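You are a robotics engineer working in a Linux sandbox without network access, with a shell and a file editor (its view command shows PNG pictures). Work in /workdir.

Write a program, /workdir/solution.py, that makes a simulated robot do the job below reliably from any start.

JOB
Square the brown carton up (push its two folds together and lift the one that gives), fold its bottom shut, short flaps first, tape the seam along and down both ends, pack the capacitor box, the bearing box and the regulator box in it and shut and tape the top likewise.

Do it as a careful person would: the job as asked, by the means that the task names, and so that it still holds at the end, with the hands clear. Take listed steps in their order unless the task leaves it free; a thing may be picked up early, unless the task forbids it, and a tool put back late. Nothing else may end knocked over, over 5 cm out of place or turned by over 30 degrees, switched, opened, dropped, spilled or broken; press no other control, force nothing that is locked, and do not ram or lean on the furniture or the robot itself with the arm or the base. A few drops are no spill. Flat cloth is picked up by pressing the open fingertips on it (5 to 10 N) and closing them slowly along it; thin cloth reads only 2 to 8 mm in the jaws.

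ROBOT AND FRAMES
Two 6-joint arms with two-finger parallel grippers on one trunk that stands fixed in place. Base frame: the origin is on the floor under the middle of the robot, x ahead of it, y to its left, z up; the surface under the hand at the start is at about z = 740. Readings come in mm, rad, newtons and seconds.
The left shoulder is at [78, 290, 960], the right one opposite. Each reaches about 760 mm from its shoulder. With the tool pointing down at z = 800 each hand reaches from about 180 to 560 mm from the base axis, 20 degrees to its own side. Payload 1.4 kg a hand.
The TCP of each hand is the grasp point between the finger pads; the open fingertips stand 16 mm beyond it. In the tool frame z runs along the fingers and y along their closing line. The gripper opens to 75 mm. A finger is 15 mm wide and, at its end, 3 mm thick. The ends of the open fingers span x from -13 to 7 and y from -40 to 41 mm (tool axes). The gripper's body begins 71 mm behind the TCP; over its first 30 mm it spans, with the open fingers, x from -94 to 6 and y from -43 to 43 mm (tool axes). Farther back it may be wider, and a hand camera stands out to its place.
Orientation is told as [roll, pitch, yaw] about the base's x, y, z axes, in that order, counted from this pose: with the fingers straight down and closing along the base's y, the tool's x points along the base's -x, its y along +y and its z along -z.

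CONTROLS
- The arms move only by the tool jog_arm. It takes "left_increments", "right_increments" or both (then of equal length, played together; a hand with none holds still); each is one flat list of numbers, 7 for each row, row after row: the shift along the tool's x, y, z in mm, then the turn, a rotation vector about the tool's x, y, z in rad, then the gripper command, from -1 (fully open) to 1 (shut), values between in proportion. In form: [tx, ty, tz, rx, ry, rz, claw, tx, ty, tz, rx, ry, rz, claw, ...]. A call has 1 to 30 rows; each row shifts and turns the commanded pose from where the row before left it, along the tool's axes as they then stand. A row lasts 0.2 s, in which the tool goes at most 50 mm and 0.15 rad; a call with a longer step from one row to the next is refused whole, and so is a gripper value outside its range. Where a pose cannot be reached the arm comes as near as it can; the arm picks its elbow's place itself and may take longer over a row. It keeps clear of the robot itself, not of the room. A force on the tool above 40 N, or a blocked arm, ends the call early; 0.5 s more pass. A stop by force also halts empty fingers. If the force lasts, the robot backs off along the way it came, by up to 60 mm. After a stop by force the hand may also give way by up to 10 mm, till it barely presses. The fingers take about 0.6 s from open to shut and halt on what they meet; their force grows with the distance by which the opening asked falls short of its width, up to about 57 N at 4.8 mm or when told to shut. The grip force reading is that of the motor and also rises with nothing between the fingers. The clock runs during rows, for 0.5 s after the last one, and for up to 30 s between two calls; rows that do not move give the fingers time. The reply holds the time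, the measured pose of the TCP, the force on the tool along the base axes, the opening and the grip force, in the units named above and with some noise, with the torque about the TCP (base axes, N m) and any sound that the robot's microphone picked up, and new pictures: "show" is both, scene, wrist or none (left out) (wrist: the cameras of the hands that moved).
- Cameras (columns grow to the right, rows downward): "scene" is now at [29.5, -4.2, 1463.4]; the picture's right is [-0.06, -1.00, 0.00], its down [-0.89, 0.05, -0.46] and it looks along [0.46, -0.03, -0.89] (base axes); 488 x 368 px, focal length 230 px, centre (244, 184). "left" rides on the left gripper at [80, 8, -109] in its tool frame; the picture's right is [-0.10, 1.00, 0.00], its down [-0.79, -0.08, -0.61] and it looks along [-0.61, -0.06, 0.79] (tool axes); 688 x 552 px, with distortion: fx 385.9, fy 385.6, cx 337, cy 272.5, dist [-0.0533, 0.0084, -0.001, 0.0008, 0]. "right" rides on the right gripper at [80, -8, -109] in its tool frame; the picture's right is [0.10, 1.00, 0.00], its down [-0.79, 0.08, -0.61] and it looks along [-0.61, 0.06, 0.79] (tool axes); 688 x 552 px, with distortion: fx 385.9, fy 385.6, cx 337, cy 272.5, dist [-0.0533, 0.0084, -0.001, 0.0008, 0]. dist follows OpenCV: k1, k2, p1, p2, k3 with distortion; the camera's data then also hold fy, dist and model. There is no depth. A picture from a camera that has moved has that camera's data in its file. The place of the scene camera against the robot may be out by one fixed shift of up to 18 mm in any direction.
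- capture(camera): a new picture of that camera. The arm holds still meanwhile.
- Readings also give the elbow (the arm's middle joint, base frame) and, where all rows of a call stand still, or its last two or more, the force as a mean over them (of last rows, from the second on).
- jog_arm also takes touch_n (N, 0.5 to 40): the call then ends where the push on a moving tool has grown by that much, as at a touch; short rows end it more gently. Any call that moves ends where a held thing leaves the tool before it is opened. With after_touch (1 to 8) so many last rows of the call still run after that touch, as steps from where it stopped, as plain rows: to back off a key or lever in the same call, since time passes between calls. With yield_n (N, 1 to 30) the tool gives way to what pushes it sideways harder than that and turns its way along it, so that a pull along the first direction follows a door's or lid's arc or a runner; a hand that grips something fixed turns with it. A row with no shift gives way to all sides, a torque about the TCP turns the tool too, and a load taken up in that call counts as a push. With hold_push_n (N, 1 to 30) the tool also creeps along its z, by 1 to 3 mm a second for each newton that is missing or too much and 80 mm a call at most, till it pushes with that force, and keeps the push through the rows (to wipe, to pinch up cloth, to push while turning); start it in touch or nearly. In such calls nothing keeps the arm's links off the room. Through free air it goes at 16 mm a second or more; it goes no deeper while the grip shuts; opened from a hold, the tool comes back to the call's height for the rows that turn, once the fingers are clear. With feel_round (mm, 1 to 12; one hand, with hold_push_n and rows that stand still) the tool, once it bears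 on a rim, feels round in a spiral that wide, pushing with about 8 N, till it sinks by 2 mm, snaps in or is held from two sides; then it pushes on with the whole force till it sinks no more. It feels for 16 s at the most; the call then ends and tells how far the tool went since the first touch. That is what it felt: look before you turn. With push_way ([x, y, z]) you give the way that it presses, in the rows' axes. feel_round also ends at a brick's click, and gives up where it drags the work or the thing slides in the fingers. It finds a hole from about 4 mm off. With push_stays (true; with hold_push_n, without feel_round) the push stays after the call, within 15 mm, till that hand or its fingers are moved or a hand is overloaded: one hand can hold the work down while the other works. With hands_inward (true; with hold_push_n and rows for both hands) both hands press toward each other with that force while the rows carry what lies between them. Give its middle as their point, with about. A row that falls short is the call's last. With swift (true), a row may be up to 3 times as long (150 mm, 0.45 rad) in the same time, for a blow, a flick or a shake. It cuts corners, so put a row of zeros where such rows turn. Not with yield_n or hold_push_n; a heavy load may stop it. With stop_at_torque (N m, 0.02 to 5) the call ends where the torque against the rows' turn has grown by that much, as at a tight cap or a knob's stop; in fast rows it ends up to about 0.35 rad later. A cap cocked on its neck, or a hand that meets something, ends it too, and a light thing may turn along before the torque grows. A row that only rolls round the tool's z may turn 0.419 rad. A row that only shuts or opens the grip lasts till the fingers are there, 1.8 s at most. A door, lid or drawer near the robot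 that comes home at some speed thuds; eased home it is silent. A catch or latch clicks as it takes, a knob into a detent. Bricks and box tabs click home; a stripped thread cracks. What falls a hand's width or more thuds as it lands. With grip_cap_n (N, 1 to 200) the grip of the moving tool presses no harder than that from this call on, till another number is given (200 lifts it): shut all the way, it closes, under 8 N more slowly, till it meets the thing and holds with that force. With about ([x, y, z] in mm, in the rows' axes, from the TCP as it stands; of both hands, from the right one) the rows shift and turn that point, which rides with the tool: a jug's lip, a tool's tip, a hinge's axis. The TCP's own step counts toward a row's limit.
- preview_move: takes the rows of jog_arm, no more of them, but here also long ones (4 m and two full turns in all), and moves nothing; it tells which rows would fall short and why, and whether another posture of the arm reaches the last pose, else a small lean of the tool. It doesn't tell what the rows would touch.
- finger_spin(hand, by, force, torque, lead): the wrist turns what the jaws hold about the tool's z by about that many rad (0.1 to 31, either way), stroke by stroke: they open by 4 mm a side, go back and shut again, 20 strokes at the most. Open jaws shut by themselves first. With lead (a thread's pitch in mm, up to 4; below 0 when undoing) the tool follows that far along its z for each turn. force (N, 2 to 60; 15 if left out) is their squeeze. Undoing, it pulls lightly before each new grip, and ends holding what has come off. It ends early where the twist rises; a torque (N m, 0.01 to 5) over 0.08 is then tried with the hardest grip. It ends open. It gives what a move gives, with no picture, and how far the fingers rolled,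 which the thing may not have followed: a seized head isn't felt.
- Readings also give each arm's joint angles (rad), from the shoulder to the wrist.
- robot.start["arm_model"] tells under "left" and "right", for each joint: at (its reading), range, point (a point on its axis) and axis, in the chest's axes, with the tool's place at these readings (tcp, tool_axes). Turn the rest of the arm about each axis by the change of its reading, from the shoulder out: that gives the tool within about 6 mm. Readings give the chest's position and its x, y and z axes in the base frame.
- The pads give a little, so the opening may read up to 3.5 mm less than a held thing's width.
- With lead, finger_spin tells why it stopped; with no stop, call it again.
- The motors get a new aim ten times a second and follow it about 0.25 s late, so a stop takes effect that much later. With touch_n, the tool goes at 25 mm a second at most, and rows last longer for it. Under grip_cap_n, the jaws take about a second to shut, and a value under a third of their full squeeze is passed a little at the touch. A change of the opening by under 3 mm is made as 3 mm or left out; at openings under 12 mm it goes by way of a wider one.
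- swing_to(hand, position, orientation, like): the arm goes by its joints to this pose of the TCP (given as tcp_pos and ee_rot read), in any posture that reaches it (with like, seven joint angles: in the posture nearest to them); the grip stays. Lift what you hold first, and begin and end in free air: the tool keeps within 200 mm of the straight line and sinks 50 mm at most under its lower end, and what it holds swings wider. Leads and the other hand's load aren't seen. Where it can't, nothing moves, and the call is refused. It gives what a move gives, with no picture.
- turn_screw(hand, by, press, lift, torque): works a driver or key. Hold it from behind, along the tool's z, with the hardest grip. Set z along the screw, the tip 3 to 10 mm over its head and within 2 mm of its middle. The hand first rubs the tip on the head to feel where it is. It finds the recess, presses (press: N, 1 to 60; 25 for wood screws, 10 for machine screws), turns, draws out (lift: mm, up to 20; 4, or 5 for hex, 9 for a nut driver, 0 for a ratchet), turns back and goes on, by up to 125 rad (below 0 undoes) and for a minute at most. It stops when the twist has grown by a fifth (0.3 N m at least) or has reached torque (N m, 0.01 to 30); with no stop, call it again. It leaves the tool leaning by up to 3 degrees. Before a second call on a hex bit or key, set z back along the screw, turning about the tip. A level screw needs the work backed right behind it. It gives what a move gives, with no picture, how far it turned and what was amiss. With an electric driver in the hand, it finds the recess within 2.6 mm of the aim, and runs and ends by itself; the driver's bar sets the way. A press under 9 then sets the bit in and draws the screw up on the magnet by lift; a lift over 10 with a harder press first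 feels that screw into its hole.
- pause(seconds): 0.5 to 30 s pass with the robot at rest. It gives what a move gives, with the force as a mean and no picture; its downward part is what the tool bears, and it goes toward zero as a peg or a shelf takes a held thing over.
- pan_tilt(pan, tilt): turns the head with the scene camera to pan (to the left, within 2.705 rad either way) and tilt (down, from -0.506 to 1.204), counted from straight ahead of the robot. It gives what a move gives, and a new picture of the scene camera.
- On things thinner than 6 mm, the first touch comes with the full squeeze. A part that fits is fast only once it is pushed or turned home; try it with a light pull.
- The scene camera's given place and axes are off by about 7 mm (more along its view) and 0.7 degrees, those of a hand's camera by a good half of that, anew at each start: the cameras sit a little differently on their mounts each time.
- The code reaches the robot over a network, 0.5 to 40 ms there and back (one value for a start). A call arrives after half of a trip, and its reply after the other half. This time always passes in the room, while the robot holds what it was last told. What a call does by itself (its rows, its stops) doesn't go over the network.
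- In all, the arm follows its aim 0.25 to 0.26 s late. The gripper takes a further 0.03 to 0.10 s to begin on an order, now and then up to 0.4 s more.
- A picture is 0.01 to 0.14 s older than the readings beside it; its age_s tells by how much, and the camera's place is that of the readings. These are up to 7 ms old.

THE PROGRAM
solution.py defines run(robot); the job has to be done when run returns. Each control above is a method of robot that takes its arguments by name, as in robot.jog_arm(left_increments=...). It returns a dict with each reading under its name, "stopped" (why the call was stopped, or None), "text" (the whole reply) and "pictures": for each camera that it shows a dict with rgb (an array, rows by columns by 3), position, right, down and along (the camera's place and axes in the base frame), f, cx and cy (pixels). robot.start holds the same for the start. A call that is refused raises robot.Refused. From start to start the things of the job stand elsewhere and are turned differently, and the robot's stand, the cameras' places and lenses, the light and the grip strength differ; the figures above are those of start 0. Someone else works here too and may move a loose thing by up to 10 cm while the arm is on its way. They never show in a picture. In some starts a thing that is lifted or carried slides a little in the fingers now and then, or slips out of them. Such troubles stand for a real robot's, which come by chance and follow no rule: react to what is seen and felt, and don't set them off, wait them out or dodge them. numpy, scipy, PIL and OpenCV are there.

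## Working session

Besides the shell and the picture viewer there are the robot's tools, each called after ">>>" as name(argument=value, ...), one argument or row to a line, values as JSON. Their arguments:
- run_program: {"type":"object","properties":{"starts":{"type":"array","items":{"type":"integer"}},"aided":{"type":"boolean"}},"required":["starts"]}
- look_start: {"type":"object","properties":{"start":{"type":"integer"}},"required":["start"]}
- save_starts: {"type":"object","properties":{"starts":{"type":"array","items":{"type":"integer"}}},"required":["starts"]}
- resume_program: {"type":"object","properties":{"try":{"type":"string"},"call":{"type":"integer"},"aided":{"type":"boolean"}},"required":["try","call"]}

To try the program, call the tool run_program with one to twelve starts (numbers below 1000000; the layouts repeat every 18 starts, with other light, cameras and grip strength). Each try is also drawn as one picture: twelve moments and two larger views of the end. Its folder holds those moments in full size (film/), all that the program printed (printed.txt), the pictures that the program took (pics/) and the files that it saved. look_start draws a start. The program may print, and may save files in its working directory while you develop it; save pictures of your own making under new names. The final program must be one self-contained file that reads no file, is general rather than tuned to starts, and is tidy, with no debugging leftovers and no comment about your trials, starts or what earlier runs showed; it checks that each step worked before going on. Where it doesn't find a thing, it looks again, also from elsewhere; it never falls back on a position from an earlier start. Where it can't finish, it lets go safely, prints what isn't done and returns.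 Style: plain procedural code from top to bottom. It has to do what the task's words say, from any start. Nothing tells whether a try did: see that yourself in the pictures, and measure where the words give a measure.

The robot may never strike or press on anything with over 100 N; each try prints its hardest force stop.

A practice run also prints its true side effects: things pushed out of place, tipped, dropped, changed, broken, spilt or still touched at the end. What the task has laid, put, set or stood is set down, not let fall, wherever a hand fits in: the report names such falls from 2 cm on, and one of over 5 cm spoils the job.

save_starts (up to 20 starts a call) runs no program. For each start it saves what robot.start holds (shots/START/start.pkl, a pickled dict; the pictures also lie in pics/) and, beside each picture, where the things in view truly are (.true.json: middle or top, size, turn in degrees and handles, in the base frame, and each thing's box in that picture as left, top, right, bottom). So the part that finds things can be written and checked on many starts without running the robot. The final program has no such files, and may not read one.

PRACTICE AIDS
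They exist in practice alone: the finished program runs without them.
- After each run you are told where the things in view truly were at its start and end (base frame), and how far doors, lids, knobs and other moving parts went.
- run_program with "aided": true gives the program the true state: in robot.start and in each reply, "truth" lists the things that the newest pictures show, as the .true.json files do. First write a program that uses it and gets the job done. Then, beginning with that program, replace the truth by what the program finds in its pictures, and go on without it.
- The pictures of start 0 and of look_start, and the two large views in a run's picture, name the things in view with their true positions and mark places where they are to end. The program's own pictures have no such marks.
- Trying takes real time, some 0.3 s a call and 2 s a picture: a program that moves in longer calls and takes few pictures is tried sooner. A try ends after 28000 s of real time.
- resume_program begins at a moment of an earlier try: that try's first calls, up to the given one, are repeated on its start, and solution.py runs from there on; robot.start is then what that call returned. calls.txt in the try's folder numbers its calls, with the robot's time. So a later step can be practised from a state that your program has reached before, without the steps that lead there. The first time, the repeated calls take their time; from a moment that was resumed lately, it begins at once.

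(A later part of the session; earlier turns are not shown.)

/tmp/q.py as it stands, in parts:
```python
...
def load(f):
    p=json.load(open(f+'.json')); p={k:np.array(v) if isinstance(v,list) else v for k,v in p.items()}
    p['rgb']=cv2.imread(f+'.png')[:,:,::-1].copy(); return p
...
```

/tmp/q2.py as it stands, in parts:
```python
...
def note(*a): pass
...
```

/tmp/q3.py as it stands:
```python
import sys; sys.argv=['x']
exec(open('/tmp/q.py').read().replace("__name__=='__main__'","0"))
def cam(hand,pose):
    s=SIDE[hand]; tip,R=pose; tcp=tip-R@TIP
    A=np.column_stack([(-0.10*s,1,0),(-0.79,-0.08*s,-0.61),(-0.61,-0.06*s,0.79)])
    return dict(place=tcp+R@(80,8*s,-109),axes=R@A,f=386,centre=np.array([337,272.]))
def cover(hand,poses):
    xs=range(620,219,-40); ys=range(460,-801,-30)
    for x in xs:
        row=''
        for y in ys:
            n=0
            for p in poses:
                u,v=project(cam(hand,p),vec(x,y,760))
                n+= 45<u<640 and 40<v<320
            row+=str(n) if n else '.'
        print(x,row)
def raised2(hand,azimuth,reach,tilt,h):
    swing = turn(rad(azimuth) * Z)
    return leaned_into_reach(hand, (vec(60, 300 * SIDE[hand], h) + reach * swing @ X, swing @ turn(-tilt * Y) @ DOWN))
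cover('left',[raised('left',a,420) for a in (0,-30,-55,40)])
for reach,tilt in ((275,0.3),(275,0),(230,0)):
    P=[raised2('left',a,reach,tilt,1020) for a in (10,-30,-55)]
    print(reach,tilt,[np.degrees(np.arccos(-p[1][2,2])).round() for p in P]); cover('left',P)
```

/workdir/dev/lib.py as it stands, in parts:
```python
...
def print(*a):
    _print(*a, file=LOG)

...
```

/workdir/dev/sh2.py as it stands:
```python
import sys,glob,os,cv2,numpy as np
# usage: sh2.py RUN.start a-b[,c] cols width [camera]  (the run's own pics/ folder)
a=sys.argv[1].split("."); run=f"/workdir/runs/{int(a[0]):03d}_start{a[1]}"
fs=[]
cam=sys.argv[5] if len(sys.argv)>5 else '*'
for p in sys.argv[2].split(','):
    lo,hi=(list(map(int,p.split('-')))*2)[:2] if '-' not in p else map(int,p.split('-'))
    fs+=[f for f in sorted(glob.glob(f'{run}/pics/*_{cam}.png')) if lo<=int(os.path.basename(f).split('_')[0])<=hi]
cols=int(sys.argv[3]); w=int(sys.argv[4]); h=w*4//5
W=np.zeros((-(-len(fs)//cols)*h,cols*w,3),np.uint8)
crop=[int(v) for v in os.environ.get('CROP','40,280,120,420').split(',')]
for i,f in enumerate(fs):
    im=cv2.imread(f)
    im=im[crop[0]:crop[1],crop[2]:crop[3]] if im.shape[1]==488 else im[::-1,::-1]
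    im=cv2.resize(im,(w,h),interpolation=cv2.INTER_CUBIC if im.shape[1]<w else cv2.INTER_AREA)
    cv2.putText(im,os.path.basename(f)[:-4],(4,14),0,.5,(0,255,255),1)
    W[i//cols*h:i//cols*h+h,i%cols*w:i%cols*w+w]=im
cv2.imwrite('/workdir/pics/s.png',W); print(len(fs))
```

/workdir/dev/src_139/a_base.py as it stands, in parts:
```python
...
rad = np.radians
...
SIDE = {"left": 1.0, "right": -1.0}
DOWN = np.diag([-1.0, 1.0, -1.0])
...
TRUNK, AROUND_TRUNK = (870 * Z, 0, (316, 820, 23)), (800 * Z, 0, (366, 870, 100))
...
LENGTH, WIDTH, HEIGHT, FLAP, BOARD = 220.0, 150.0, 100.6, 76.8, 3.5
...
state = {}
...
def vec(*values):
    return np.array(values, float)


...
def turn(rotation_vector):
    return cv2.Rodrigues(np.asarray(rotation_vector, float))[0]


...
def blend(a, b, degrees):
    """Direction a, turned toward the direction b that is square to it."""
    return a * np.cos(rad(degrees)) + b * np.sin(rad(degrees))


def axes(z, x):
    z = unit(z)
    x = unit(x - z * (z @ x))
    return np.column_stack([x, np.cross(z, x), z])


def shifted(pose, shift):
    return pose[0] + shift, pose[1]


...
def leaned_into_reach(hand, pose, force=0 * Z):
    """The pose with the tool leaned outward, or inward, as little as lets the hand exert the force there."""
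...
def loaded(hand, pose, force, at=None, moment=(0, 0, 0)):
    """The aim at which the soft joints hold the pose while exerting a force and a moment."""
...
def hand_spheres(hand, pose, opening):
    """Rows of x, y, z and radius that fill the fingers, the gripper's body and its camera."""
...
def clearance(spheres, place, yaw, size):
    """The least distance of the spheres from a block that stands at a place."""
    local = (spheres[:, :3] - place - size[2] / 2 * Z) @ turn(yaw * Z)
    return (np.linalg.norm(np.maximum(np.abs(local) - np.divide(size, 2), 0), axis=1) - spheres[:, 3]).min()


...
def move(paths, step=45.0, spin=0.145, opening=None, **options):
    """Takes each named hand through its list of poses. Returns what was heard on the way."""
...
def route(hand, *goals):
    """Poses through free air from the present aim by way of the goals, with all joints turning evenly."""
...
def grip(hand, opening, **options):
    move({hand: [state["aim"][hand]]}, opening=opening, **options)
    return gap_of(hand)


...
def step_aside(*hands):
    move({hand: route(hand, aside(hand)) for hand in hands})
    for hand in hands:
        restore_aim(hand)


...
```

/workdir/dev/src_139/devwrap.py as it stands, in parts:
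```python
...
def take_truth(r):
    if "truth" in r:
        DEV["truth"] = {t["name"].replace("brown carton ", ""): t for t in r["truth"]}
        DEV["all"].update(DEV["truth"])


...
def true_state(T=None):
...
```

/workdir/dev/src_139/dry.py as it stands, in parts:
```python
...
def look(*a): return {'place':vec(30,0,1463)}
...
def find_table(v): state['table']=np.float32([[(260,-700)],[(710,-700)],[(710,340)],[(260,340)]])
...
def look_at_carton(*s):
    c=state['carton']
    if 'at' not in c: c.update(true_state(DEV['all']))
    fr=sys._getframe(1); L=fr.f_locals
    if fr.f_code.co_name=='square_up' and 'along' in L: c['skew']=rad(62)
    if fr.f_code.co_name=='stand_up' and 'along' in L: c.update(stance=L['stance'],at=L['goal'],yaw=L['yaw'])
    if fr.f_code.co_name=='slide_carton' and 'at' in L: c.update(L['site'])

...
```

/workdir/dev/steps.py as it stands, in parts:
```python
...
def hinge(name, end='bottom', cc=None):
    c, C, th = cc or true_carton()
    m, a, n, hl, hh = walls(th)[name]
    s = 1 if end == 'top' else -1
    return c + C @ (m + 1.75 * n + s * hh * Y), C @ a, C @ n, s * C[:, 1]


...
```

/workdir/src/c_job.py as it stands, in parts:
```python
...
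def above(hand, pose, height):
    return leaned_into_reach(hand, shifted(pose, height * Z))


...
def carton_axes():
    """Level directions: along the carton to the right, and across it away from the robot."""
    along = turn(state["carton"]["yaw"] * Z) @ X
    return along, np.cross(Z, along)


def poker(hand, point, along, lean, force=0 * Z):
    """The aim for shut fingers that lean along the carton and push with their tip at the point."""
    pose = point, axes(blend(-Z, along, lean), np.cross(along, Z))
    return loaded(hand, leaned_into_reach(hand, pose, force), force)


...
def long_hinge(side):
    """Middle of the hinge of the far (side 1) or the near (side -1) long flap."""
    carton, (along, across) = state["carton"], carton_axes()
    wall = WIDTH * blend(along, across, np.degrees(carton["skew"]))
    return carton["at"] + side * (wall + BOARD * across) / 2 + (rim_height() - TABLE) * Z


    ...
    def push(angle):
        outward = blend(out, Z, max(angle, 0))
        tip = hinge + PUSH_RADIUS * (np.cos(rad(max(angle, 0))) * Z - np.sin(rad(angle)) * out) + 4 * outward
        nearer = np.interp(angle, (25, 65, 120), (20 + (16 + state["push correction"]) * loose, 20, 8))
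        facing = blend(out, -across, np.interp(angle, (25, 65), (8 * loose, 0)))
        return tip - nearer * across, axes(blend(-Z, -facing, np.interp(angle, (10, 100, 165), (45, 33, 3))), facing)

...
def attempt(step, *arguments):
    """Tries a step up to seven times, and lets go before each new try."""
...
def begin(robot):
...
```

```bash
cd /workdir; for s in "lay the carton on its side" "stand the carton upright" "pack the capacitor" "fold the short flaps of the top"; do echo "$s"; grep -h "== $s" runs/09*/log.txt runs/1[0-3]*/log.txt | wc -l;  grep "== $s" runs/09*/log.txt runs/1[0-3]*/log.txt | grep -oE "t[fb]=-?[0-9]+" | sort | uniq -c | tr '\n' ' '; echo; done; sed -n 228,298p src/c_job.py; sed -n 871,1023p src/c_job.py
```

```text
lay the carton on its side
76

stand the carton upright
79

pack the capacitor
85

fold the short flaps of the top
77

def tip_carton(stance, goal, yaw):
    """Pinches the upper near flap of the lying carton and stands the carton on its far side."""
    carton, (along, across) = state["carton"], carton_axes()
    wall = WIDTH * blend(along, Z, np.degrees(carton["skew"]))
    start = carton["at"] + wall + 5 * Z - 89 * across
    R = axes(blend(across, -Z, 8), along)
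    move({"right": route("right", (start - 30 * across + 130 * Z, R))
          + [(start - 52 * across + height * Z, R) for height in (60, 10)]}, opening=75)
    confirm_carton()
    move({"right": [(start, R)]}, step=20)
    take_hold("right", "flap", BOARD)
    edge = carton["at"] + (HEIGHT / 2 + (FLAP if stance == "inverted" else BOARD / 2)) * across
    foot = goal - turn(-np.pi / 2 * along) @ wall / 2 - BOARD * across

    def tipped(angle, lag=0):
        way = min(angle / 70, 1)
        pivot = edge + way * (foot - edge) + (12 * np.sin(np.pi * way) + 6 * np.sin(2 * rad(angle))) * Z
        swing = turn(way * (yaw - carton["yaw"]) * Z)
        tip = pivot + turn(-rad(angle) * along) @ (start - edge)
        return goal + swing @ (tip - goal), swing @ turn(-rad(angle - lag) * along) @ R

    move({"right": [tipped(angle) for angle in (14, 28, 42, 56, 70)]}, step=25, spin=0.1)
    carton.update(stance=stance, at=goal, yaw=yaw)
    move({"right": [tipped(80, 4), tipped(90, 14)]}, step=12)
    note("tipped")
    grip("right", 60)
    move({"right": [shifted(tipped(90, 35), 80 * Z)]})
    step_aside("right")


def stand_up(stance, goal, yaw):
    carton = state["carton"]
    if carton["stance"] == "lying":
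        look_at_carton()
        if carton["floor"] and not carton_near(TURNING_SITE, 35):
            slide_carton(TURNING_SITE)
        tip_carton(stance, goal, yaw)
    look_at_carton()
    if np.linalg.norm(carton["at"] - goal) > 55:
        carton["stance"] = "lying"
    require(carton["stance"] == stance, "the carton does not stand")


def lead_carton(path, step, twist=0.0):
    """Takes the carton between two fingertips on its end walls and leads their midpoint along (place, direction)s."""
    def station(middle, yaw, force, spare=0, rise=0):
        along, aims = turn(yaw * Z) @ X, {}
        for hand, side in SIDE.items():
            tip = middle - side * (LENGTH / 2 + BOARD + spare) * along + rise * Z
            aims[hand] = poker(hand, tip, turn(side * twist * Z) @ along, side * 38, side * force * along)
        return aims

    first, last = path[0], path[-1]
    over, beside = station(*first, 0, 45, 90), station(*first, 0, 25)
    move({hand: route(hand, over[hand], beside[hand]) for hand in SIDE}, opening=0)
    confirm_carton()
    move(together(station(*first, 0), station(*first, 8)), step=10)
    move(together(*(station(*numbers, 8) for numbers in path), station(*last, 0), station(*last, 0, 25)),
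         step=step, spin=0.1)
    move({hand: route(hand, station(*last, 0, 45, 90)[hand], aside(hand)) for hand in SIDE})


def slide_carton(site):
    look_at_carton()
    at, yaw = state["carton"]["at"], state["carton"]["yaw"]
    lead_carton([(at + way * (site["at"] - at) + (rim_height() - TABLE - 35) * Z, yaw + way * (site["yaw"] - yaw))
                 for way in np.linspace(0, 1, 5)], 20)
    look_at_carton()
    require(carton_near(site, 25), "the carton did not come along")


def lay_on_side():
    """Lifts the carton between two fingertips off its middle, so that it swings its opening toward the robot."""
    carton = state["carton"]
    look_at_carton()
    if tape_shown() > 0.5:
        lead_carton([(carton["at"] + reach * carton_axes()[1] + height * Z, carton["yaw"])
                     for reach, height in ((-40, 111), (-40, 190), (-5, 190), (0, 125))], 10, rad(14))
        note("turned")
        look_at_carton()
        require(tape_shown() < 0.5, "the carton did not turn over")
    carton.update(stance="lying", floor=True, flaps=dict.fromkeys(SHUT, 0.0))


def in_carton(aside, height, lengthwise=4):
    """The left hand in the open carton, with its fingers closing across it and its wrist leaning off the flaps."""
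    along, across = carton_axes()
    tip = state["carton"]["at"] + lengthwise * along + aside * across + (2 * BOARD + height) * Z
    return leaned_into_reach("left", (tip, axes((lengthwise + 8) * along + max(aside, 0) * across - 180 * Z, -along)))


def enter_carton(level):
    over = in_carton(0, level + 200)
    move({"left": route("left", above("left", shifted(over, -175 * carton_axes()[0]), 5), over)})
    confirm_carton()
    move({"left": [in_carton(0, level + 165)]})
    state["carton"]["at"] = state["carton"]["at"] + carton_offset("left", 250 * Z)[0] * (1, 1, 0)
    move({"left": [in_carton(0, level + 130), in_carton(0, level + 90)]}, step=20)


def leave_carton():
    move({"left": [in_carton(0, height) for height in (75, 130, 215)]}, step=25)
    step_aside("left")


def lower_hand(aside, level, lengthwise):
    """Lowers the left fingertips to a level over the carton's floor, and tells whether they got there."""
    start = in_carton(aside, level + 48, lengthwise)
    move({"left": [shifted(state["aim"]["left"], (start[0] - state["aim"]["left"][0]) * Z), start]}, step=20)
    settle("left", start)
    move({"left": [shifted(state["aim"]["left"], -50 * Z)]}, step=9)
    note("down", pose_of("left")[0] - in_carton(aside, level, lengthwise)[0])
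    return pose_of("left")[0][2] < start[0][2] - 32


def push_to_wall(side, beside, lengthwise):
    """Goes down beside a box and opens the fingers, so that it slides up to its wall. They come up again open."""
    require(abs(beside) < 45 and any(lower_hand(beside + shift, 6, lengthwise) for shift in (-5, -12, 2, -19, 9)),
            "the fingers find no way down between the boxes")
    for opening, aside in ((20, -8), (38, 0), (56, 3)):
        move({"left": [in_carton(side * aside, 8, lengthwise)]}, step=4, opening=opening)
    note("spread")
    move({"left": [in_carton(0, 70)]}, step=20, opening=50)


def make_room(width):
    """Pushes the packed boxes to their walls till so wide a strip of the floor is free. Returns its middle."""
    enter_carton(15)
    for name in 2 * state["packed"][::-1] + [None]:
        move({"left": [in_carton(0, 70)]}, step=20, opening=0)
        outlines, edges = sight_packed(state["packed"]), {-1: WIDTH / 2}
        edges.update({PACKING_SIDE[box]: min(PACKING_SIDE[box] * corners[:, 1]) for box, corners in outlines.items()})
        note("room", np.round(list(edges.values())), np.round([corners[:, 0].mean() for corners in outlines.values()]))
        if sum(edges.values()) > width or not name:
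            break

        # The fingers widen to one side, so they bear on the box's middle when their tips are off it.
        side, lengthwise = PACKING_SIDE[name], np.clip(outlines[name][:, 0].mean() - 15, -8, 12)
        push_to_wall(side, side * (edges[side] - min(14, sum(edges.values()) / 2)), lengthwise)
    leave_carton()
    return state["carton"]["at"] + (edges[1] - edges[-1]) / 2 * carton_axes()[1]


def pack_box(name):
    """Sets a box down on the carton's floor: toward the far or the near wall, or between the others."""
    look_at_carton()
    clear_work_place(10)
    if not carton_near(PACKING_SITE, 45):
        slide_carton(PACKING_SITE)
    carton, side = state["carton"], PACKING_SIDE[name]
    place = make_room(100 if side else 64) if state["packed"] else carton["at"] + 15 * side * carton_axes()[1]
    look_at_carton()
    take_box(name)
    level = state["box in hand"][2][2]
    enter_carton(level)
    aside = np.clip((place - carton["at"]) @ carton_axes()[1], -20, 20)
    require(any(lower_hand(aside + shift, level, 6) for shift in (0, 6, -6, 12, -12)),
            f"the {name} finds no room in the carton")
    release_box(18 if side else 9)
    move({"left": [shifted(state["aim"]["left"], 40 * Z), in_carton(0, 90)]}, step=15)
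    sight_packed([name])
    state["packed"].append(name)
    leave_carton()


# ---------------------------------------------------------------- the job

def shutting(side):
    return [(f"fold the short flaps of the {side}", fold_short_flaps),
            (f"take the tape gun for the {side}", take_gun),
            (f"fold the far long flap of the {side}", crease_long_flap, "far"),
            (f"fold the near long flap of the {side}", crease_long_flap, "near"),
            (f"tape the {side}", tape_seam),
            (f"lay the tape gun down after the {side}", rest_gun),
            (f"slide the carton back after the {side}", slide_carton, TURNING_SITE)]


STEPS = [("find the things", survey),
         ("clear the work place", clear_work_place),
         ("square the carton up", square_up),
         ("stand the carton bottom up", stand_up, "inverted", WORK_PLACE - 110 * Y, -np.pi / 2),
         *shutting("bottom"),
         ("lay the carton on its side", lay_on_side),
         ("stand the carton upright", stand_up, "upright", WORK_PLACE, PACK_YAW),
         *((f"pack the {name}", pack_box, name) for name in PACKING_SIDE),
         *shutting("top"),
         ("put the tape gun back", return_gun)]


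def let_go():
    """Takes the load off the arms and draws them clear. A box is set down; the tape gun stays in the hand."""
    for hand, thing in (("right", "gun in hand"), ("left", "box in hand")):
        if gap_of(hand) < 1 or thing not in state:
            state.pop(thing, None)
            state["holding"].discard(hand)
    if "right" in state["holding"]:
        move({"right": [carrying_gun(shifted(pose_of("right"), height * Z)) for height in (0, 50)]})
        withdraw_gun()
    free = {hand: pose_of(hand) for hand in ("right", "left") if hand not in state["holding"]}
    move(together(free))
    for hand, pose in free.items():
        grip(hand, min(75, gap_of(hand) + 12), grip_cap_n=200)
        back = shifted(pose, -30 * pose[1][:, 2])
        move({hand: [clear_above(hand, back if clearance(hand_spheres(hand, back, 75), *TRUNK) > 30 else pose, 50)]})
        grip(hand, 75)
        step_aside(hand)
    if "left" in state["holding"]:
        move({"left": [clear_above("left", pose_of("left"), 50)]})
        stock_box()
        step_aside("left")


def attempt(step, *arguments):
    """Tries a step up to seven times, and lets go before each new try."""
    for left in reversed(range(7)):
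        try:
            return step(*arguments)
        except RuntimeError as trouble:  # noted
            note("!!", trouble, gap_of("left"), gap_of("right"))
            if not left:
                raise
            if step is not let_go:
                attempt(let_go)
```

```bash
cd /workdir; ls runs/139_start206/pics | grep -E "png" | sort -n | awk -F_ '$1>286 && $1<665' | sed 's/.png//;s/_scene/s/;s/_left/L/;s/_right/R/' | tr '\n' ' '
```

```text
292s 294s 312s 314s 323s 325s 334s 342s 343s 345s 349s 350s 352R 360s 361L 369s 370L 372s 397s 418s 419s 428s 436s 437s 439s 443s 444s 446R 454s 455L 464s 465L 467s 495s 516s 517s 524s 525s 527s 531s 532s 533s 535s 539s 540s 541s 543s 551s 552s 553s 555s 556s 558L 562L 566s 568L 575L 578s 579s 581s 583s 585L 588L 597L 600s 602L 605L 609s 611L 619L 622s 623s 625s 627s 629L 632L 641L 644s 646L 648L 652s 654L 660L 663s 
```

>>> resume_program(
  try="139_start206",
  call=661,
  aided=true,
)

```text
start 206: the program ran to its end; ended at 1009 s after 3 calls; force stops 0; side effects: spares back top is still touched; picture: runs/141_start206/film.png
truly, at the start (base frame, mm): brown carton middle [539.0, -193.0, 742.0], turned -103.0 degrees; capacitor box middle [351.0, -29.0, 758.0], turned 142.0 degrees; brown carton inside top [496.0, -183.0, 818.0], turned -103.0 degrees; bearing box middle [372.0, 69.0, 754.0], turned 58.0 degrees; regulator box middle [543.0, 102.0, 762.0], turned -100.0 degrees; brown carton front bottom flap middle [453.0, -173.0, 742.0], turned to 0.0 degrees (shut 90.0, open 0.0); brown carton left bottom flap middle [464.0, -140.0, 748.0], turned to 0.0 degrees (shut 90.0, open 0.0); brown carton back bottom flap middle [418.0, -319.0, 751.0], turned to 0.0 degrees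 (shut 90.0, open 0.0); brown carton right bottom flap middle [414.0, -354.0, 744.0], turned to -0.0 degrees (shut 90.0, open 0.0); brown carton left wall middle [547.0, -159.0, 748.0], turned to 2.0 degrees (shut 90.0, open 0.0); brown carton back wall middle [505.0, -339.0, 751.0], turned to 178.0 degrees (shut 90.0, open 0.0); brown carton left top flap middle [630.0, -179.0, 748.0], turned to 0.0 degrees (shut 90.0, open 0.0); brown carton front top flap middle [626.0, -214.0, 742.0], turned to 0.0 degrees (shut 90.0, open 0.0); brown carton back top flap middle [591.0, -360.0, 751.0], turned to 0.0 degrees (shut 90.0, open 0.0)
truly, at the end (base frame, mm): brown carton middle [445.0, -16.0, 797.0], turned -91.0 degrees; capacitor box middle [426.0, -30.0, 768.0], turned 88.0 degrees; brown carton inside top [370.0, -14.0, 750.0], turned -91.0 degrees; bearing box middle [318.0, -26.0, 758.0], turned 86.0 degrees; regulator box middle [368.0, -24.0, 770.0], turned 84.0 degrees; brown carton back top flap middle [285.0, -18.0, 881.0], turned to -6.4 degrees (shut 90.0, open 0.0); brown carton right top flap middle [363.0, -128.0, 879.0], turned to 1.3 degrees (shut 90.0, open 0.0); brown carton left top flap middle [369.0, 96.0, 879.0], turned to -1.3 degrees (shut 90.0, open 0.0); brown carton back wall middle [291.0, -18.0, 792.0], turned to 92.6 degrees (shut 90.0, open 0.0); brown carton right wall middle [365.0, -129.0, 794.0], turned to 87.4 degrees (shut 90.0, open 0.0); brown carton front top flap middle [439.0, -15.0, 885.0], turned to 5.5 degrees (shut 90.0, open 0.0); brown carton back bottom flap middle [331.0, -19.0, 743.0], turned to 90.1 degrees (shut 90.0, open 0.0); brown carton right bottom flap middle [366.0, -90.0, 748.0], turned to 89.9 degrees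 (shut 90.0, open 0.0); red tape gun middle [369.0, -539.0, 769.0], turned 30.0 degrees
truly, parts that move: brown carton front bottom flap turns from 90 (shut) to 0 (open) degrees: 0 at the start, -13 to 90.3 on the way, 90.2 at the end; brown carton left bottom flap turns from 90 (shut) to 0 (open) degrees: 0 at the start, 0 to 163.7 on the way, 89.9 at the end; brown carton back bottom flap turns from 90 (shut) to 0 (open) degrees: 0 at the start, -2.6 to 90.3 on the way, 90.1 at the end; brown carton right bottom flap turns from 90 (shut) to 0 (open) degrees: -0 at the start, -0.3 to 148.1 on the way, 89.9 at the end; brown carton left wall turns from 90 (shut) to 0 (open) degrees: 2 at the start, 2 to 135 on the way, 87.4 at the end; brown carton back wall turns from 90 (shut) to 0 (open) degrees: 178 at the start, 45 to 178 on the way, 92.6 at the end; brown carton left top flap turns from 90 (shut) to 0 (open) degrees: 0 at the start, -3.3 to 4 on the way, -1.3 at the end; brown carton front top flap turns from 90 (shut) to 0 (open) degrees: 0 at the start, -4.3 to 18.5 on the way, 5.5 at the end
left_tcp_pos [286.1, 35.8, 903.0]
right_tcp_pos [344.9, -195.8, 912.0]
right_ee_rot [0.007, -0.784, 1.512]
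right_ft_force [1.9, -0.8, 0.2]
left_ft_force [0.6, -1.1, 4.7]
right_finger_gap 44.5
left_finger_gap 2.7
brown carton back top flap -6.4 [285.0, -18.0, 881.0] [290.0, -18.0, 843.0]
brown carton right top flap 1.3 [363.0, -128.0, 879.0] [364.0, -129.0, 841.0]
brown carton left top flap -1.3 [369.0, 96.0, 879.0] [370.0, 95.0, 841.0]
brown carton front top flap 5.5 [439.0, -15.0, 885.0] [444.0, -15.0, 847.0]
brown carton back top flap -6.4 [285.0, -18.0, 881.0] [290.0, -18.0, 843.0]
brown carton right top flap 1.3 [363.0, -128.0, 879.0] [364.0, -129.0, 841.0]
brown carton left top flap -1.3 [369.0, 96.0, 879.0] [370.0, 95.0, 841.0]
brown carton front top flap 5.5 [439.0, -15.0, 885.0] [444.0, -15.0, 847.0]
```

```bash
cd /workdir; CROP=110,290,130,355 python3 dev/sh2.py 139.206 527,531,535,539,543,551,556,558,562,566,568,578,583,585,600,602,609,611,627,629,644,646,652,654 6 220
```

```text
24
```

View /workdir/pics/s.png

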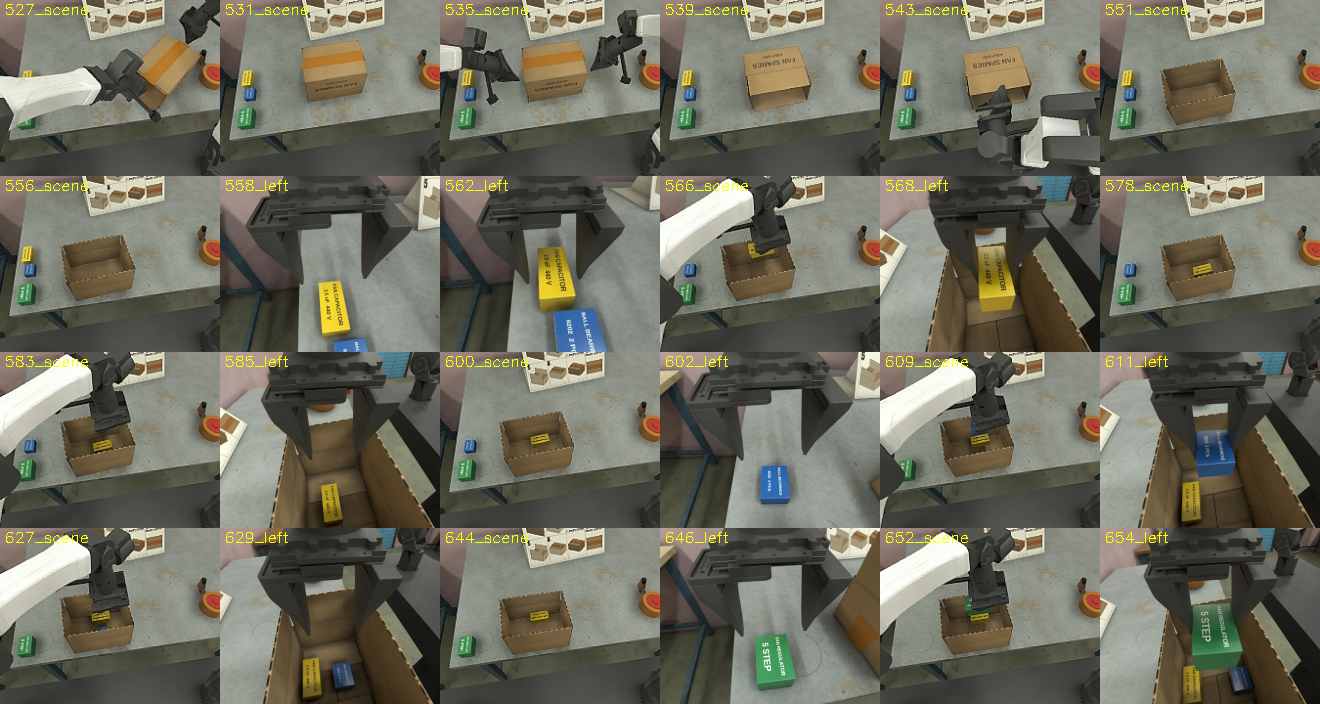

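```bash
cd /workdir/src; sed -n 150,171p c_job.py; ./sub c_job.py <<'E'
def fold_short_flap(holder, pusher, tilt):
===>
def spread_far_flap(hand, hinge):
    """Bends the far long flap outward with a fingertip, above a point on its hinge."""
    along, across = carton_axes()

    def at(angle, rise=0, force=0):
        return poker(hand, hinge + 55 * blend(Z, across, angle) + rise * Z, along, SIDE[hand] * 25, force * across)

    move({hand: [above(hand, state["aim"][hand], 25), at(-35, 65)]}, opening=0)
    move({hand: [at(-35), at(0), at(18, force=2), at(18, force=2), at(-20), at(-20, 60)]}, step=15)


def fold_short_flap(holder, pusher, tilt):
=====
    move({holder: [pinch]})
    grip(holder, 45)
===>

    # A short flap that hardly moves is barred by a far flap that leans in.
    if angle < 25:
        spread_far_flap(pusher, hinge - 55 * out + (WIDTH + BOARD) / 2 * across)
        note("spread")
    move({holder: [pinch]})
    grip(holder, 45)
E
./sub a_base.py <<'E'
"capacitor box": (50, 11, 0.36)
===>
"capacitor box": (60, 21, 0.36)
=====
def raised(hand, azimuth, reach):
    swing = turn(rad(azimuth) * Z)
    return leaned_into_reach(hand, (vec(60, 300 * SIDE[hand], 1000) + reach * swing @ X, swing @ turn(-0.3 * Y) @ DOWN))
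===>
def raised(hand, azimuth, reach, lean=0.3):
    swing = turn(rad(azimuth) * Z)
    tip = vec(60, 300 * SIDE[hand], 1000) + reach * swing @ X
    return leaned_into_reach(hand, (tip, swing @ turn(-lean * Y) @ DOWN))
E
./sub b_look.py <<'E'
    for azimuth in (0, -30, -55, 40):
        move({hand: route(hand, raised(hand, SIDE[hand] * azimuth, 420))}, opening=75)
===>
    for azimuth, reach, lean in ((5, 230, 0), (-45, 230, 0), (-55, 420, 0.3), (-20, 420, 0.3), (40, 330, 0.1)):
        move({hand: route(hand, raised(hand, SIDE[hand] * azimuth, reach, lean))}, opening=75)
E
cat > /tmp/q4.py <<'E'
exec(open('/tmp/q3.py').read().split("cover('left'")[0])
for h in SIDE:
    P=[raised(h,SIDE[h]*a,r,l) for a,r,l in ((5, 230, 0), (-45, 230, 0), (-55, 420, 0.3), (-20, 420, 0.3), (40, 330, 0.1))]
    print([(p[0].round(),np.degrees(np.arccos(-p[1][2,2])).round(), round(clearance(hand_spheres(h,p,75),*TRUNK))) for p in P]); cover(h,P)
E
cd ..; python3 /tmp/q4.py; ls -d runs/13[0-8]*/log.txt | tr '\n' ' '; grep -H "== fold the short flaps" runs/13[4-8]*/log.txt runs/12[6-9]*/log.txt | cut -c1-90
```

```text
def carton_axes():
    """Level directions: along the carton to the right, and across it away from the robot."""
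    along = turn(state["carton"]["yaw"] * Z) @ X
    return along, np.cross(Z, along)


def poker(hand, point, along, lean, force=0 * Z):
    """The aim for shut fingers that lean along the carton and push with their tip at the point."""
    pose = point, axes(blend(-Z, along, lean), np.cross(along, Z))
    return loaded(hand, leaned_into_reach(hand, pose, force), force)


def at_folds(middle, along, spare, height, force=0.0, press=0.0):
    left, right = (middle + reach * along + height * Z for reach in (-LENGTH / 2 - spare, LENGTH / 2 + WIDTH + spare))
    return {"left": poker("left", left, along, 10, force * along - press * Z),
            "right": poker("right", right, along, 0, -force * along - press / 2 * Z)}


def together(*stations):
    return {hand: [station[hand] for station in stations] for hand in stations[0]}


[(array([ 289.,  320., 1000.]), np.float64(4.0), 162), (array([ 223.,  137., 1000.]), np.float64(4.0), 112), (array([ 301.,  -44., 1000.]), np.float64(17.0), 150), (array([ 455.,  156., 1000.]), np.float64(17.0), 262), (array([ 313.,  512., 1000.]), np.float64(8.0), 208)]
620 1112211112222212222222222222221............
580 22222222333333333322222222221111...........
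540 22222113333333443322222222111111...........
500 222221122233333442222222111111111..........
460 2222212222222333333222111111111111.........
420 2222112222222222333311111111111111.........
380 22111122222222211222211111111111111........
340 111111122222221111222211111111111111.......
300 111111112222221111122221111111111111.......
260 .........1111111111222221111111111111......
220 ..........1111111111222221111111111111.....
[(array([ 289., -320., 1000.]), np.float64(4.0), 162), (array([ 223., -137., 1000.]), np.float64(4.0), 112), (array([ 301.,   44., 1000.]), np.float64(17.0), 150), (array([ 455., -156., 1000.]), np.float64(17.0), 262), (array([ 313., -512., 1000.]), np.float64(8.0), 208)]
620 .22222222222222212222221111211111111111....
580 11122222222223334333333222222222222222211..
540 1111122222222234433333331112222222222221111
500 1111111222222244433333221122222222222211111
460 1111111111222334333222222122222222222211111
420 1111111111113332222222222212222222222111111
380 1111111111122221222222222211122222221111111
340 1111111111222211122222222111111222221111111
300 1111111112222111112222211111111112211111111
260 1111111122221111111111.............11111111
220 111111122222111111111................11111.
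runs/130_start142/log.txt runs/134_start1/log.txt runs/134_start184/log.txt runs/134_start2/log.txt runs/134_start3/log.txt runs/134_start5/log.txt runs/134_start6/log.txt runs/135_start139/log.txt runs/135_start142/log.txt runs/135_start143/log.txt runs/135_start146/log.txt runs/137_start137/log.txt runs/137_start186/log.txt runs/137_start220007/log.txt runs/138_start191/log.txt runs/138_start220007/log.txt runs/135_start139/log.txt:  75 == fold the short flaps of the bottom t=117 real=85 | w=71 
runs/135_start139/log.txt:  440 == fold the short flaps of the top t=637 real=560 | w=87 b
runs/135_start142/log.txt:  88 == fold the short flaps of the bottom t=128 real=90 | w=71 
runs/135_start142/log.txt:  441 == fold the short flaps of the top t=640 real=567 | w=87  
runs/135_start143/log.txt:  65 == fold the short flaps of the bottom t=105 real=75 | w=70 
runs/135_start143/log.txt:  441 == fold the short flaps of the top t=651 real=573 | w=87 b
runs/135_start146/log.txt:  96 == fold the short flaps of the bottom t=148 real=103 | w=69
runs/135_start146/log.txt:  514 == fold the short flaps of the top t=743 real=613 | w=87  
runs/137_start137/log.txt:  76 == fold the short flaps of the bottom t=116 real=85 | w=71 
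runs/137_start186/log.txt:  74 == fold the short flaps of the bottom t=116 real=87 | w=72 
runs/137_start220007/log.txt:  74 == fold the short flaps of the bottom t=116 real=86 | w=
runs/138_start191/log.txt:  91 == fold the short flaps of the bottom t=130 real=96 | w=71 
runs/138_start220007/log.txt:  75 == fold the short flaps of the bottom t=116 real=89 | w=
runs/126_start146/log.txt:  76 == fold the short flaps of the bottom t=124 real=129 | w=69
runs/126_start146/log.txt:  382 == fold the short flaps of the top t=564 real=719 | w=87  
runs/126_start149/log.txt:  65 == fold the short flaps of the bottom t=104 real=106 | w=70
runs/126_start149/log.txt:  450 == fold the short flaps of the top t=637 real=845 | w=88  
```

```bash
cd /workdir/src; ./sub c_job.py <<'E'
def spread_far_flap(hand, hinge):
    """Bends the far long flap outward with a fingertip, above a point on its hinge."""
    along, across = carton_axes()

    def at(angle, rise=0, force=0):
        return poker(hand, hinge + 55 * blend(Z, across, angle) + rise * Z, along, SIDE[hand] * 25, force * across)
===>
def spread_far_flap(hand, hinge, R):
    """Bends the far long flap outward with a fingertip, above a point on its hinge."""
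    across = carton_axes()[1]

    def at(angle, rise=0, force=0):
        return loaded(hand, (hinge + 55 * blend(Z, across, angle) + rise * Z, R), force * across)
=====
(WIDTH + BOARD) / 2 * across)
        note("spread")
===>
(WIDTH + BOARD) / 2 * across, push(100)[1])
        note("spread")
E
cat > ../dev/bar.py <<'E'

_hold = hold_near_flap
def hold_near_flap(holder):
    pinch = _hold(holder)
    key = "bent " + holder
    if key not in DEV and state["carton"]["flaps"]["right"] < 20:
        DEV[key] = 1
        pusher = "left" if holder == "right" else "right"
        along, across = carton_axes(); out = SIDE[holder] * along
        R = axes(blend(-Z, -out, 33), out)
        def at(a, rise=0, f=0):
            return loaded(pusher, (long_hinge(1) + 55 * out + 55 * blend(Z, across, a) + rise * Z, R), f * across)
        move({pusher: route(pusher, shifted(at(35, 70), 90 * out)) + [at(35, 70), at(35)]}, opening=0)
        move({pusher: [at(0), at(-14, f=-2), at(-14, f=-2)]}, step=15)
        look("scene"); note("bending")
        move({pusher: [at(20), at(20, 60), shifted(at(20, 70), 120 * out)]}, step=25)
        step_aside(pusher); look("scene"); note("bent")
    return pinch
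E
cat > ../dev/r206.py <<'E'

def run(robot):
    begin(robot); take_truth(robot.start); DEV["step"] = "fold"
    state["astray"].update(SIDE); step_aside("left", "right")
    view = look("scene"); find_table(view)
    for hand in SIDE: look(hand)
    state["carton"].update(stance="upright", floor=True, skew=np.pi / 2, at=WORK_PLACE)
    look_at_carton()
    state["mounts"]["scene"] = np.array([view["axes"].T @ (true_state()["at"] - state["carton"]["at"]), 0 * Z])
    state["packed"] = list(PACKING_SIDE)
    note("start")
    attempt(fold_short_flaps)
    note("end")
E
EXTRA=../dev/r206.py NODRY=1 ./mk
```

```text
(no output)
```

>>> resume_program(
  try="139_start206",
  call=672,
  aided=true,
)

```text
start 206: the program ran to its end; ended at 1135 s after 87 calls; force stops 0; side effects: none; picture: runs/142_start206/film.png
truly, at the start (base frame, mm): brown carton middle [539.0, -193.0, 742.0], turned -103.0 degrees; capacitor box middle [351.0, -29.0, 758.0], turned 142.0 degrees; brown carton inside top [496.0, -183.0, 818.0], turned -103.0 degrees; bearing box middle [372.0, 69.0, 754.0], turned 58.0 degrees; regulator box middle [543.0, 102.0, 762.0], turned -100.0 degrees; brown carton front bottom flap middle [453.0, -173.0, 742.0], turned to 0.0 degrees (shut 90.0, open 0.0); brown carton left bottom flap middle [464.0, -140.0, 748.0], turned to 0.0 degrees (shut 90.0, open 0.0); brown carton back bottom flap middle [418.0, -319.0, 751.0], turned to 0.0 degrees (shut 90.0, open 0.0); brown carton right bottom flap middle [414.0, -354.0, 744.0], turned to -0.0 degrees (shut 90.0, open 0.0); brown carton left wall middle [547.0, -159.0, 748.0], turned to 2.0 degrees (shut 90.0, open 0.0); brown carton back wall middle [505.0, -339.0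, 751.0], turned to 178.0 degrees (shut 90.0, open 0.0); brown carton left top flap middle [630.0, -179.0, 748.0], turned to 0.0 degrees (shut 90.0, open 0.0); brown carton front top flap middle [626.0, -214.0, 742.0], turned to 0.0 degrees (shut 90.0, open 0.0); brown carton back top flap middle [591.0, -360.0, 751.0], turned to 0.0 degrees (shut 90.0, open 0.0)
truly, at the end (base frame, mm): brown carton middle [456.0, -16.0, 793.0], turned -91.0 degrees; capacitor box middle [436.0, -27.0, 764.0], turned 89.0 degrees; regulator box middle [383.0, -24.0, 768.0], turned 88.0 degrees; red tape gun middle [369.0, -539.0, 769.0], turned 30.0 degrees; brown carton left wall middle [382.0, 94.0, 792.0], turned to 87.4 degrees (shut 90.0, open 0.0); brown carton left top flap middle [382.0, 56.0, 841.0], turned to 87.8 degrees (shut 90.0, open 0.0); brown carton back top flap middle [302.0, -19.0, 881.0], turned to -1.2 degrees (shut 90.0, open 0.0); brown carton left bottom flap middle [383.0, 56.0, 746.0], turned to 89.7 degrees (shut 90.0, open 0.0)
truly, parts that move: brown carton front bottom flap turns from 90 (shut) to 0 (open) degrees: 0 at the start, 0 to 90.1 on the way, 90 at the end; brown carton left bottom flap turns from 90 (shut) to 0 (open) degrees: 0 at the start, 0 to 89.8 on the way, 89.7 at the end; brown carton back bottom flap turns from 90 (shut) to 0 (open) degrees: 0 at the start, 0 to 90.1 on the way, 89.9 at the end; brown carton right bottom flap turns from 90 (shut) to 0 (open) degrees: -0 at the start, -0 to 89.9 on the way, 89.7 at the end; brown carton left wall turns from 90 (shut) to 0 (open) degrees: 2 at the start, 2 to 87.4 on the way, 87.4 at the end; brown carton back wall turns from 90 (shut) to 0 (open) degrees: 178 at the start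, 92.6 to 178 on the way, 92.6 at the end; brown carton left top flap turns from 90 (shut) to 0 (open) degrees: 0 at the start, -1.3 to 168.8 on the way, 87.8 at the end; brown carton front top flap turns from 90 (shut) to 0 (open) degrees: 0 at the start, -1.4 to 5.5 on the way, -1.4 at the end
```

```bash
cd /workdir; cut -c1-170 runs/142*/log.txt; cat runs/142*/printed.txt | tail -5
```

```text
  8 start | w=87 tf=6 [371. -14. 793.] yaw -89 cap [ 12. -28. -57.] 0/4 reg [  7. -25.   1.] -5/3
  17 offset carton right [-1.  7. -2.] [1. 2. 2.] 0.66 [369. -15.]
  23 folded right -1 5 | w=87 tb=-5 tf=6 tr=2 [370. -10. 795.] yaw -89 tilt [ 0. 88. -2.] cap [ 11. -29. -57.] 1/4 reg [  7. -24.   1.] -4/4
  26 spread | w=87 tb=-8 [373.  -9. 793.] yaw -88 cap [ 11. -28. -56.] 0/3 reg [  7. -24.   1.] -5/3
  40 offset carton right [-4.  6. -0.] [2. 3. 3.] 0.64 [370. -14.]
  53 folded right 177 5 | w=87 tb=-8 tr=169 [371. -13. 792.] yaw -89 cap [ 10. -28. -57.] 1/3 reg [  8. -24.   0.] -4/3
  68 offset carton left [-7. -7. -8.] [ 0.  1. -7.] 0.72 [375. -15.]
  81 folded left 181 5 | w=87 tb=-9 tl=169 tr=89 [379. -19. 794.] yaw -92 cap [  8. -29. -57.] -0/3 reg [  6. -25.  -4.] -0/3
  87 end | w=87 tl=88 [379. -18. 793.] yaw -91 cap [  8. -29. -57.] 0/3 reg [  6. -25.  -4.] -1/3
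```

```bash
cd /workdir/src; sed -i 's/if key not in DEV and state\["carton"\]\["flaps"\]\["right"\] < 20:/if key not in DEV and (state["carton"]["flaps"]["right"] < 20 or state["carton"]["floor"]):/' ../dev/bar.py; EXTRA=../dev/bar.py NODRY=1 ./mk 1 135.139 440 135.143 65 135.146 96
```

```text
(no output)
```

>>> resume_program(
  try="135_start139",
  call=440,
  aided=true,
)

```text
start 139: the program crashed; ended at 637 s after 0 calls; force stops 0; side effects: none; picture: runs/143_start139/film.png
truly, at the start (base frame, mm): brown carton middle [468.0, -87.0, 742.0], turned -102.0 degrees; capacitor box middle [257.0, 167.0, 758.0], turned -68.0 degrees; brown carton inside top [425.0, -78.0, 818.0], turned -102.0 degrees; bearing box middle [605.0, 115.0, 754.0], turned -73.0 degrees; regulator box middle [409.0, 190.0, 762.0], turned 120.0 degrees; brown carton left bottom flap middle [392.0, -35.0, 748.0], turned to 0.0 degrees (shut 90.0, open 0.0); brown carton front bottom flap middle [381.0, -69.0, 742.0], turned to 0.0 degrees (shut 90.0, open 0.0); brown carton back bottom flap middle [350.0, -215.0, 751.0], turned to 0.0 degrees (shut 90.0, open 0.0); brown carton left wall middle [475.0, -53.0, 748.0], turned to 2.0 degrees (shut 90.0, open 0.0); brown carton back wall middle [437.0, -234.0, 751.0], turned to 178.0 degrees (shut 90.0, open 0.0); brown carton left top flap middle [559.0, -70.0, 748.0], turned to 0.0 degrees (shut 90.0, open 0.0); brown carton front top flap middle [555.0, -106.0, 742.0], turned to 0.0 degrees (shut 90.0, open 0.0); brown carton back top flap middle [524.0, -252.0, 751.0], turned to 0.0 degrees (shut 90.0, open 0.0)
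truly, at the end (base frame, mm): brown carton middle [454.0, -6.0, 792.0], turned -88.0 degrees; capacitor box middle [434.0, -14.0, 764.0], turned -88.0 degrees; brown carton inside top [377.0, -9.0, 748.0], turned -88.0 degrees; bearing box middle [326.0, -16.0, 758.0], turned -85.0 degrees; regulator box middle [384.0, -20.0, 768.0], turned 92.0 degrees; red tape gun middle [388.0, -537.0, 769.0], turned 31.0 degrees; brown carton left top flap middle [373.0, 99.0, 877.0], turned to 0.0 degrees (shut 90.0, open 0.0); brown carton left wall middle [373.0, 99.0, 792.0], turned to 87.4 degrees (shut 90.0, open 0.0); brown carton left bottom flap middle [376.0, 61.0, 749.0], turned to 95.2 degrees (shut 90.0, open 0.0); brown carton back top flap middle [301.0, -19.0, 881.0], turned to 0.5 degrees (shut 90.0, open 0.0); brown carton front top flap middle [453.0, -6.0, 881.0], turned to 0.5 degrees (shut 90.0, open 0.0); brown carton right top flap middle [381.0, -124.0, 877.0], turned to -0.2 degrees (shut 90.0, open 0.0)
truly, parts that move: brown carton left bottom flap turns from 90 (shut) to 0 (open) degrees: 0 at the start, 0 to 172 on the way, 95.2 at the end; brown carton front bottom flap turns from 90 (shut) to 0 (open) degrees: 0 at the start, -5.8 to 90.5 on the way, 90.3 at the end; brown carton back bottom flap turns from 90 (shut) to 0 (open) degrees: 0 at the start, -5.8 to 90.4 on the way, 90.2 at the end; brown carton left wall turns from 90 (shut) to 0 (open) degrees: 2 at the start, 2 to 135 on the way, 87.4 at the end; brown carton back wall turns from 90 (shut) to 0 (open) degrees: 178 at the start, 45 to 178 on the way, 92.6 at the end; brown carton left top flap turns from 90 (shut) to 0 (open) degrees: 0 at the start, 0 to 0 on the way, 0 at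 the end; brown carton front top flap turns from 90 (shut) to 0 (open) degrees: 0 at the start, -5.5 to 4.1 on the way, 0.5 at the end; brown carton back top flap turns from 90 (shut) to 0 (open) degrees: 0 at the start, 0 to 3 on the way, 0.5 at the end
Traceback (most recent call last):
  File "solution.py", line 1988, in run
    n, kind, s, d, extra = pickle.load(f)
                           ~~~~~~~~~~~^^^
EOFError: Ran out of input
```

>>> resume_program(
  try="135_start143",
  call=65,
  aided=true,
)

```text
start 143: the program crashed; ended at 105 s after 0 calls; force stops 0; side effects: none; picture: runs/144_start143/film.png
truly, at the start (base frame, mm): brown carton middle [290.0, -25.0, 742.0], turned -90.0 degrees; capacitor box middle [392.0, 158.0, 758.0], turned -68.0 degrees; brown carton inside top [245.0, -25.0, 818.0], turned -90.0 degrees; bearing box middle [414.0, 297.0, 754.0], turned 44.0 degrees; regulator box middle [501.0, 176.0, 762.0], turned 169.0 degrees; brown carton left wall middle [290.0, 10.0, 748.0], turned to 2.0 degrees (shut 90.0, open 0.0); brown carton left bottom flap middle [205.0, 10.0, 748.0], turned to 0.0 degrees (shut 90.0, open 0.0); brown carton front bottom flap middle [201.0, -25.0, 742.0], turned to 0.0 degrees (shut 90.0, open 0.0); brown carton back wall middle [290.0, -175.0, 751.0], turned to 178.0 degrees (shut 90.0, open 0.0); brown carton back bottom flap middle [201.0, -175.0, 751.0], turned to 0.0 degrees (shut 90.0, open 0.0); brown carton left top flap middle [375.0, 10.0, 748.0], turned to 0.0 degrees (shut 90.0, open 0.0); brown carton front top flap middle [379.0, -25.0, 742.0], turned to 0.0 degrees (shut 90.0, open 0.0); brown carton back top flap middle [379.0, -175.0, 751.0], turned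 to 0.0 degrees (shut 90.0, open 0.0); carton leaflet middle [669.0, -100.0, 873.0], turned -90.0 degrees
truly, at the end (base frame, mm): brown carton middle [286.0, -99.0, 866.0], turned -91.0 degrees; capacitor box middle [284.0, 388.0, 758.0], turned 1.0 degrees; brown carton inside top [363.0, -101.0, 911.0], turned -91.0 degrees; bearing box middle [414.0, 297.0, 754.0], turned 44.0 degrees; regulator box middle [278.0, 281.0, 762.0], turned -179.0 degrees; red tape gun middle [304.0, -466.0, 769.0], turned 10.0 degrees; brown carton right bottom flap middle [355.0, -239.0, 951.0], turned to 0.0 degrees (shut 90.0, open 0.0); brown carton right wall middle [355.0, -239.0, 866.0], turned to 69.5 degrees (shut 90.0, open 0.0); brown carton left bottom flap middle [361.0, -15.0, 951.0], turned to -0.0 degrees (shut 90.0, open 0.0); brown carton left wall middle [361.0, -15.0, 866.0], turned to 69.5 degrees (shut 90.0, open 0.0); brown carton back bottom flap middle [429.0, -155.0, 955.0], turned to 1.1 degrees (shut 90.0, open 0.0); brown carton front bottom flap middle [286.0, -99.0, 955.0], turned to 0.1 degrees (shut 90.0, open 0.0)
truly, parts that move: brown carton left wall turns from 90 (shut) to 0 (open) degrees: 2 at the start, 2 to 135 on the way, 69.5 at the end; brown carton left bottom flap turns from 90 (shut) to 0 (open) degrees: 0 at the start, 0 to 0 on the way, -0 at the end; brown carton front bottom flap turns from 90 (shut) to 0 (open) degrees: 0 at the start, 0 to 0.1 on the way, 0.1 at the end; brown carton back wall turns from 90 (shut) to 0 (open) degrees: 178 at the start, 45 to 178 on the way, 110.5 at the end; brown carton back bottom flap turns from 90 (shut) to 0 (open) degrees: 0 at the start, -5.6 to 5.2 on the way, 1.1 at the end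; brown carton left top flap turns from 90 (shut) to 0 (open) degrees: 0 at the start, 0 to 2.5 on the way, 1.4 at the end; brown carton front top flap turns from 90 (shut) to 0 (open) degrees: 0 at the start, 0 to 1.4 on the way, 0.5 at the end; brown carton back top flap turns from 90 (shut) to 0 (open) degrees: 0 at the start, -0.1 to 1.2 on the way, 1.2 at the end
Traceback (most recent call last):
  File "solution.py", line 1988, in run
    n, kind, s, d, extra = pickle.load(f)
                           ~~~~~~~~~~~^^^
EOFError: Ran out of input
```

```bash
cd /workdir; cut -c1-130 runs/14[34]*/log.txt; cat runs/14[34]*/printed.txt | tail -5
```

```text
  File "solution.py", line 1988, in run
    n, kind, s, d, extra = pickle.load(f)
                           ~~~~~~~~~~~^^^
EOFError: Ran out of input
```

```bash
cd /workdir/src; ./sub devwrap.py <<'E'
                    n, kind, s, d, extra = pickle.load(f)
===>
                    n, kind, s, d, extra = pickle.load(f) if f.peek(1) else (1e9, 0, 0, 0, 0)
E
EXTRA=../dev/bar.py NODRY=1 ./mk 1 135.139 440 135.143 65 135.146 96
```

```text
(no output)
```

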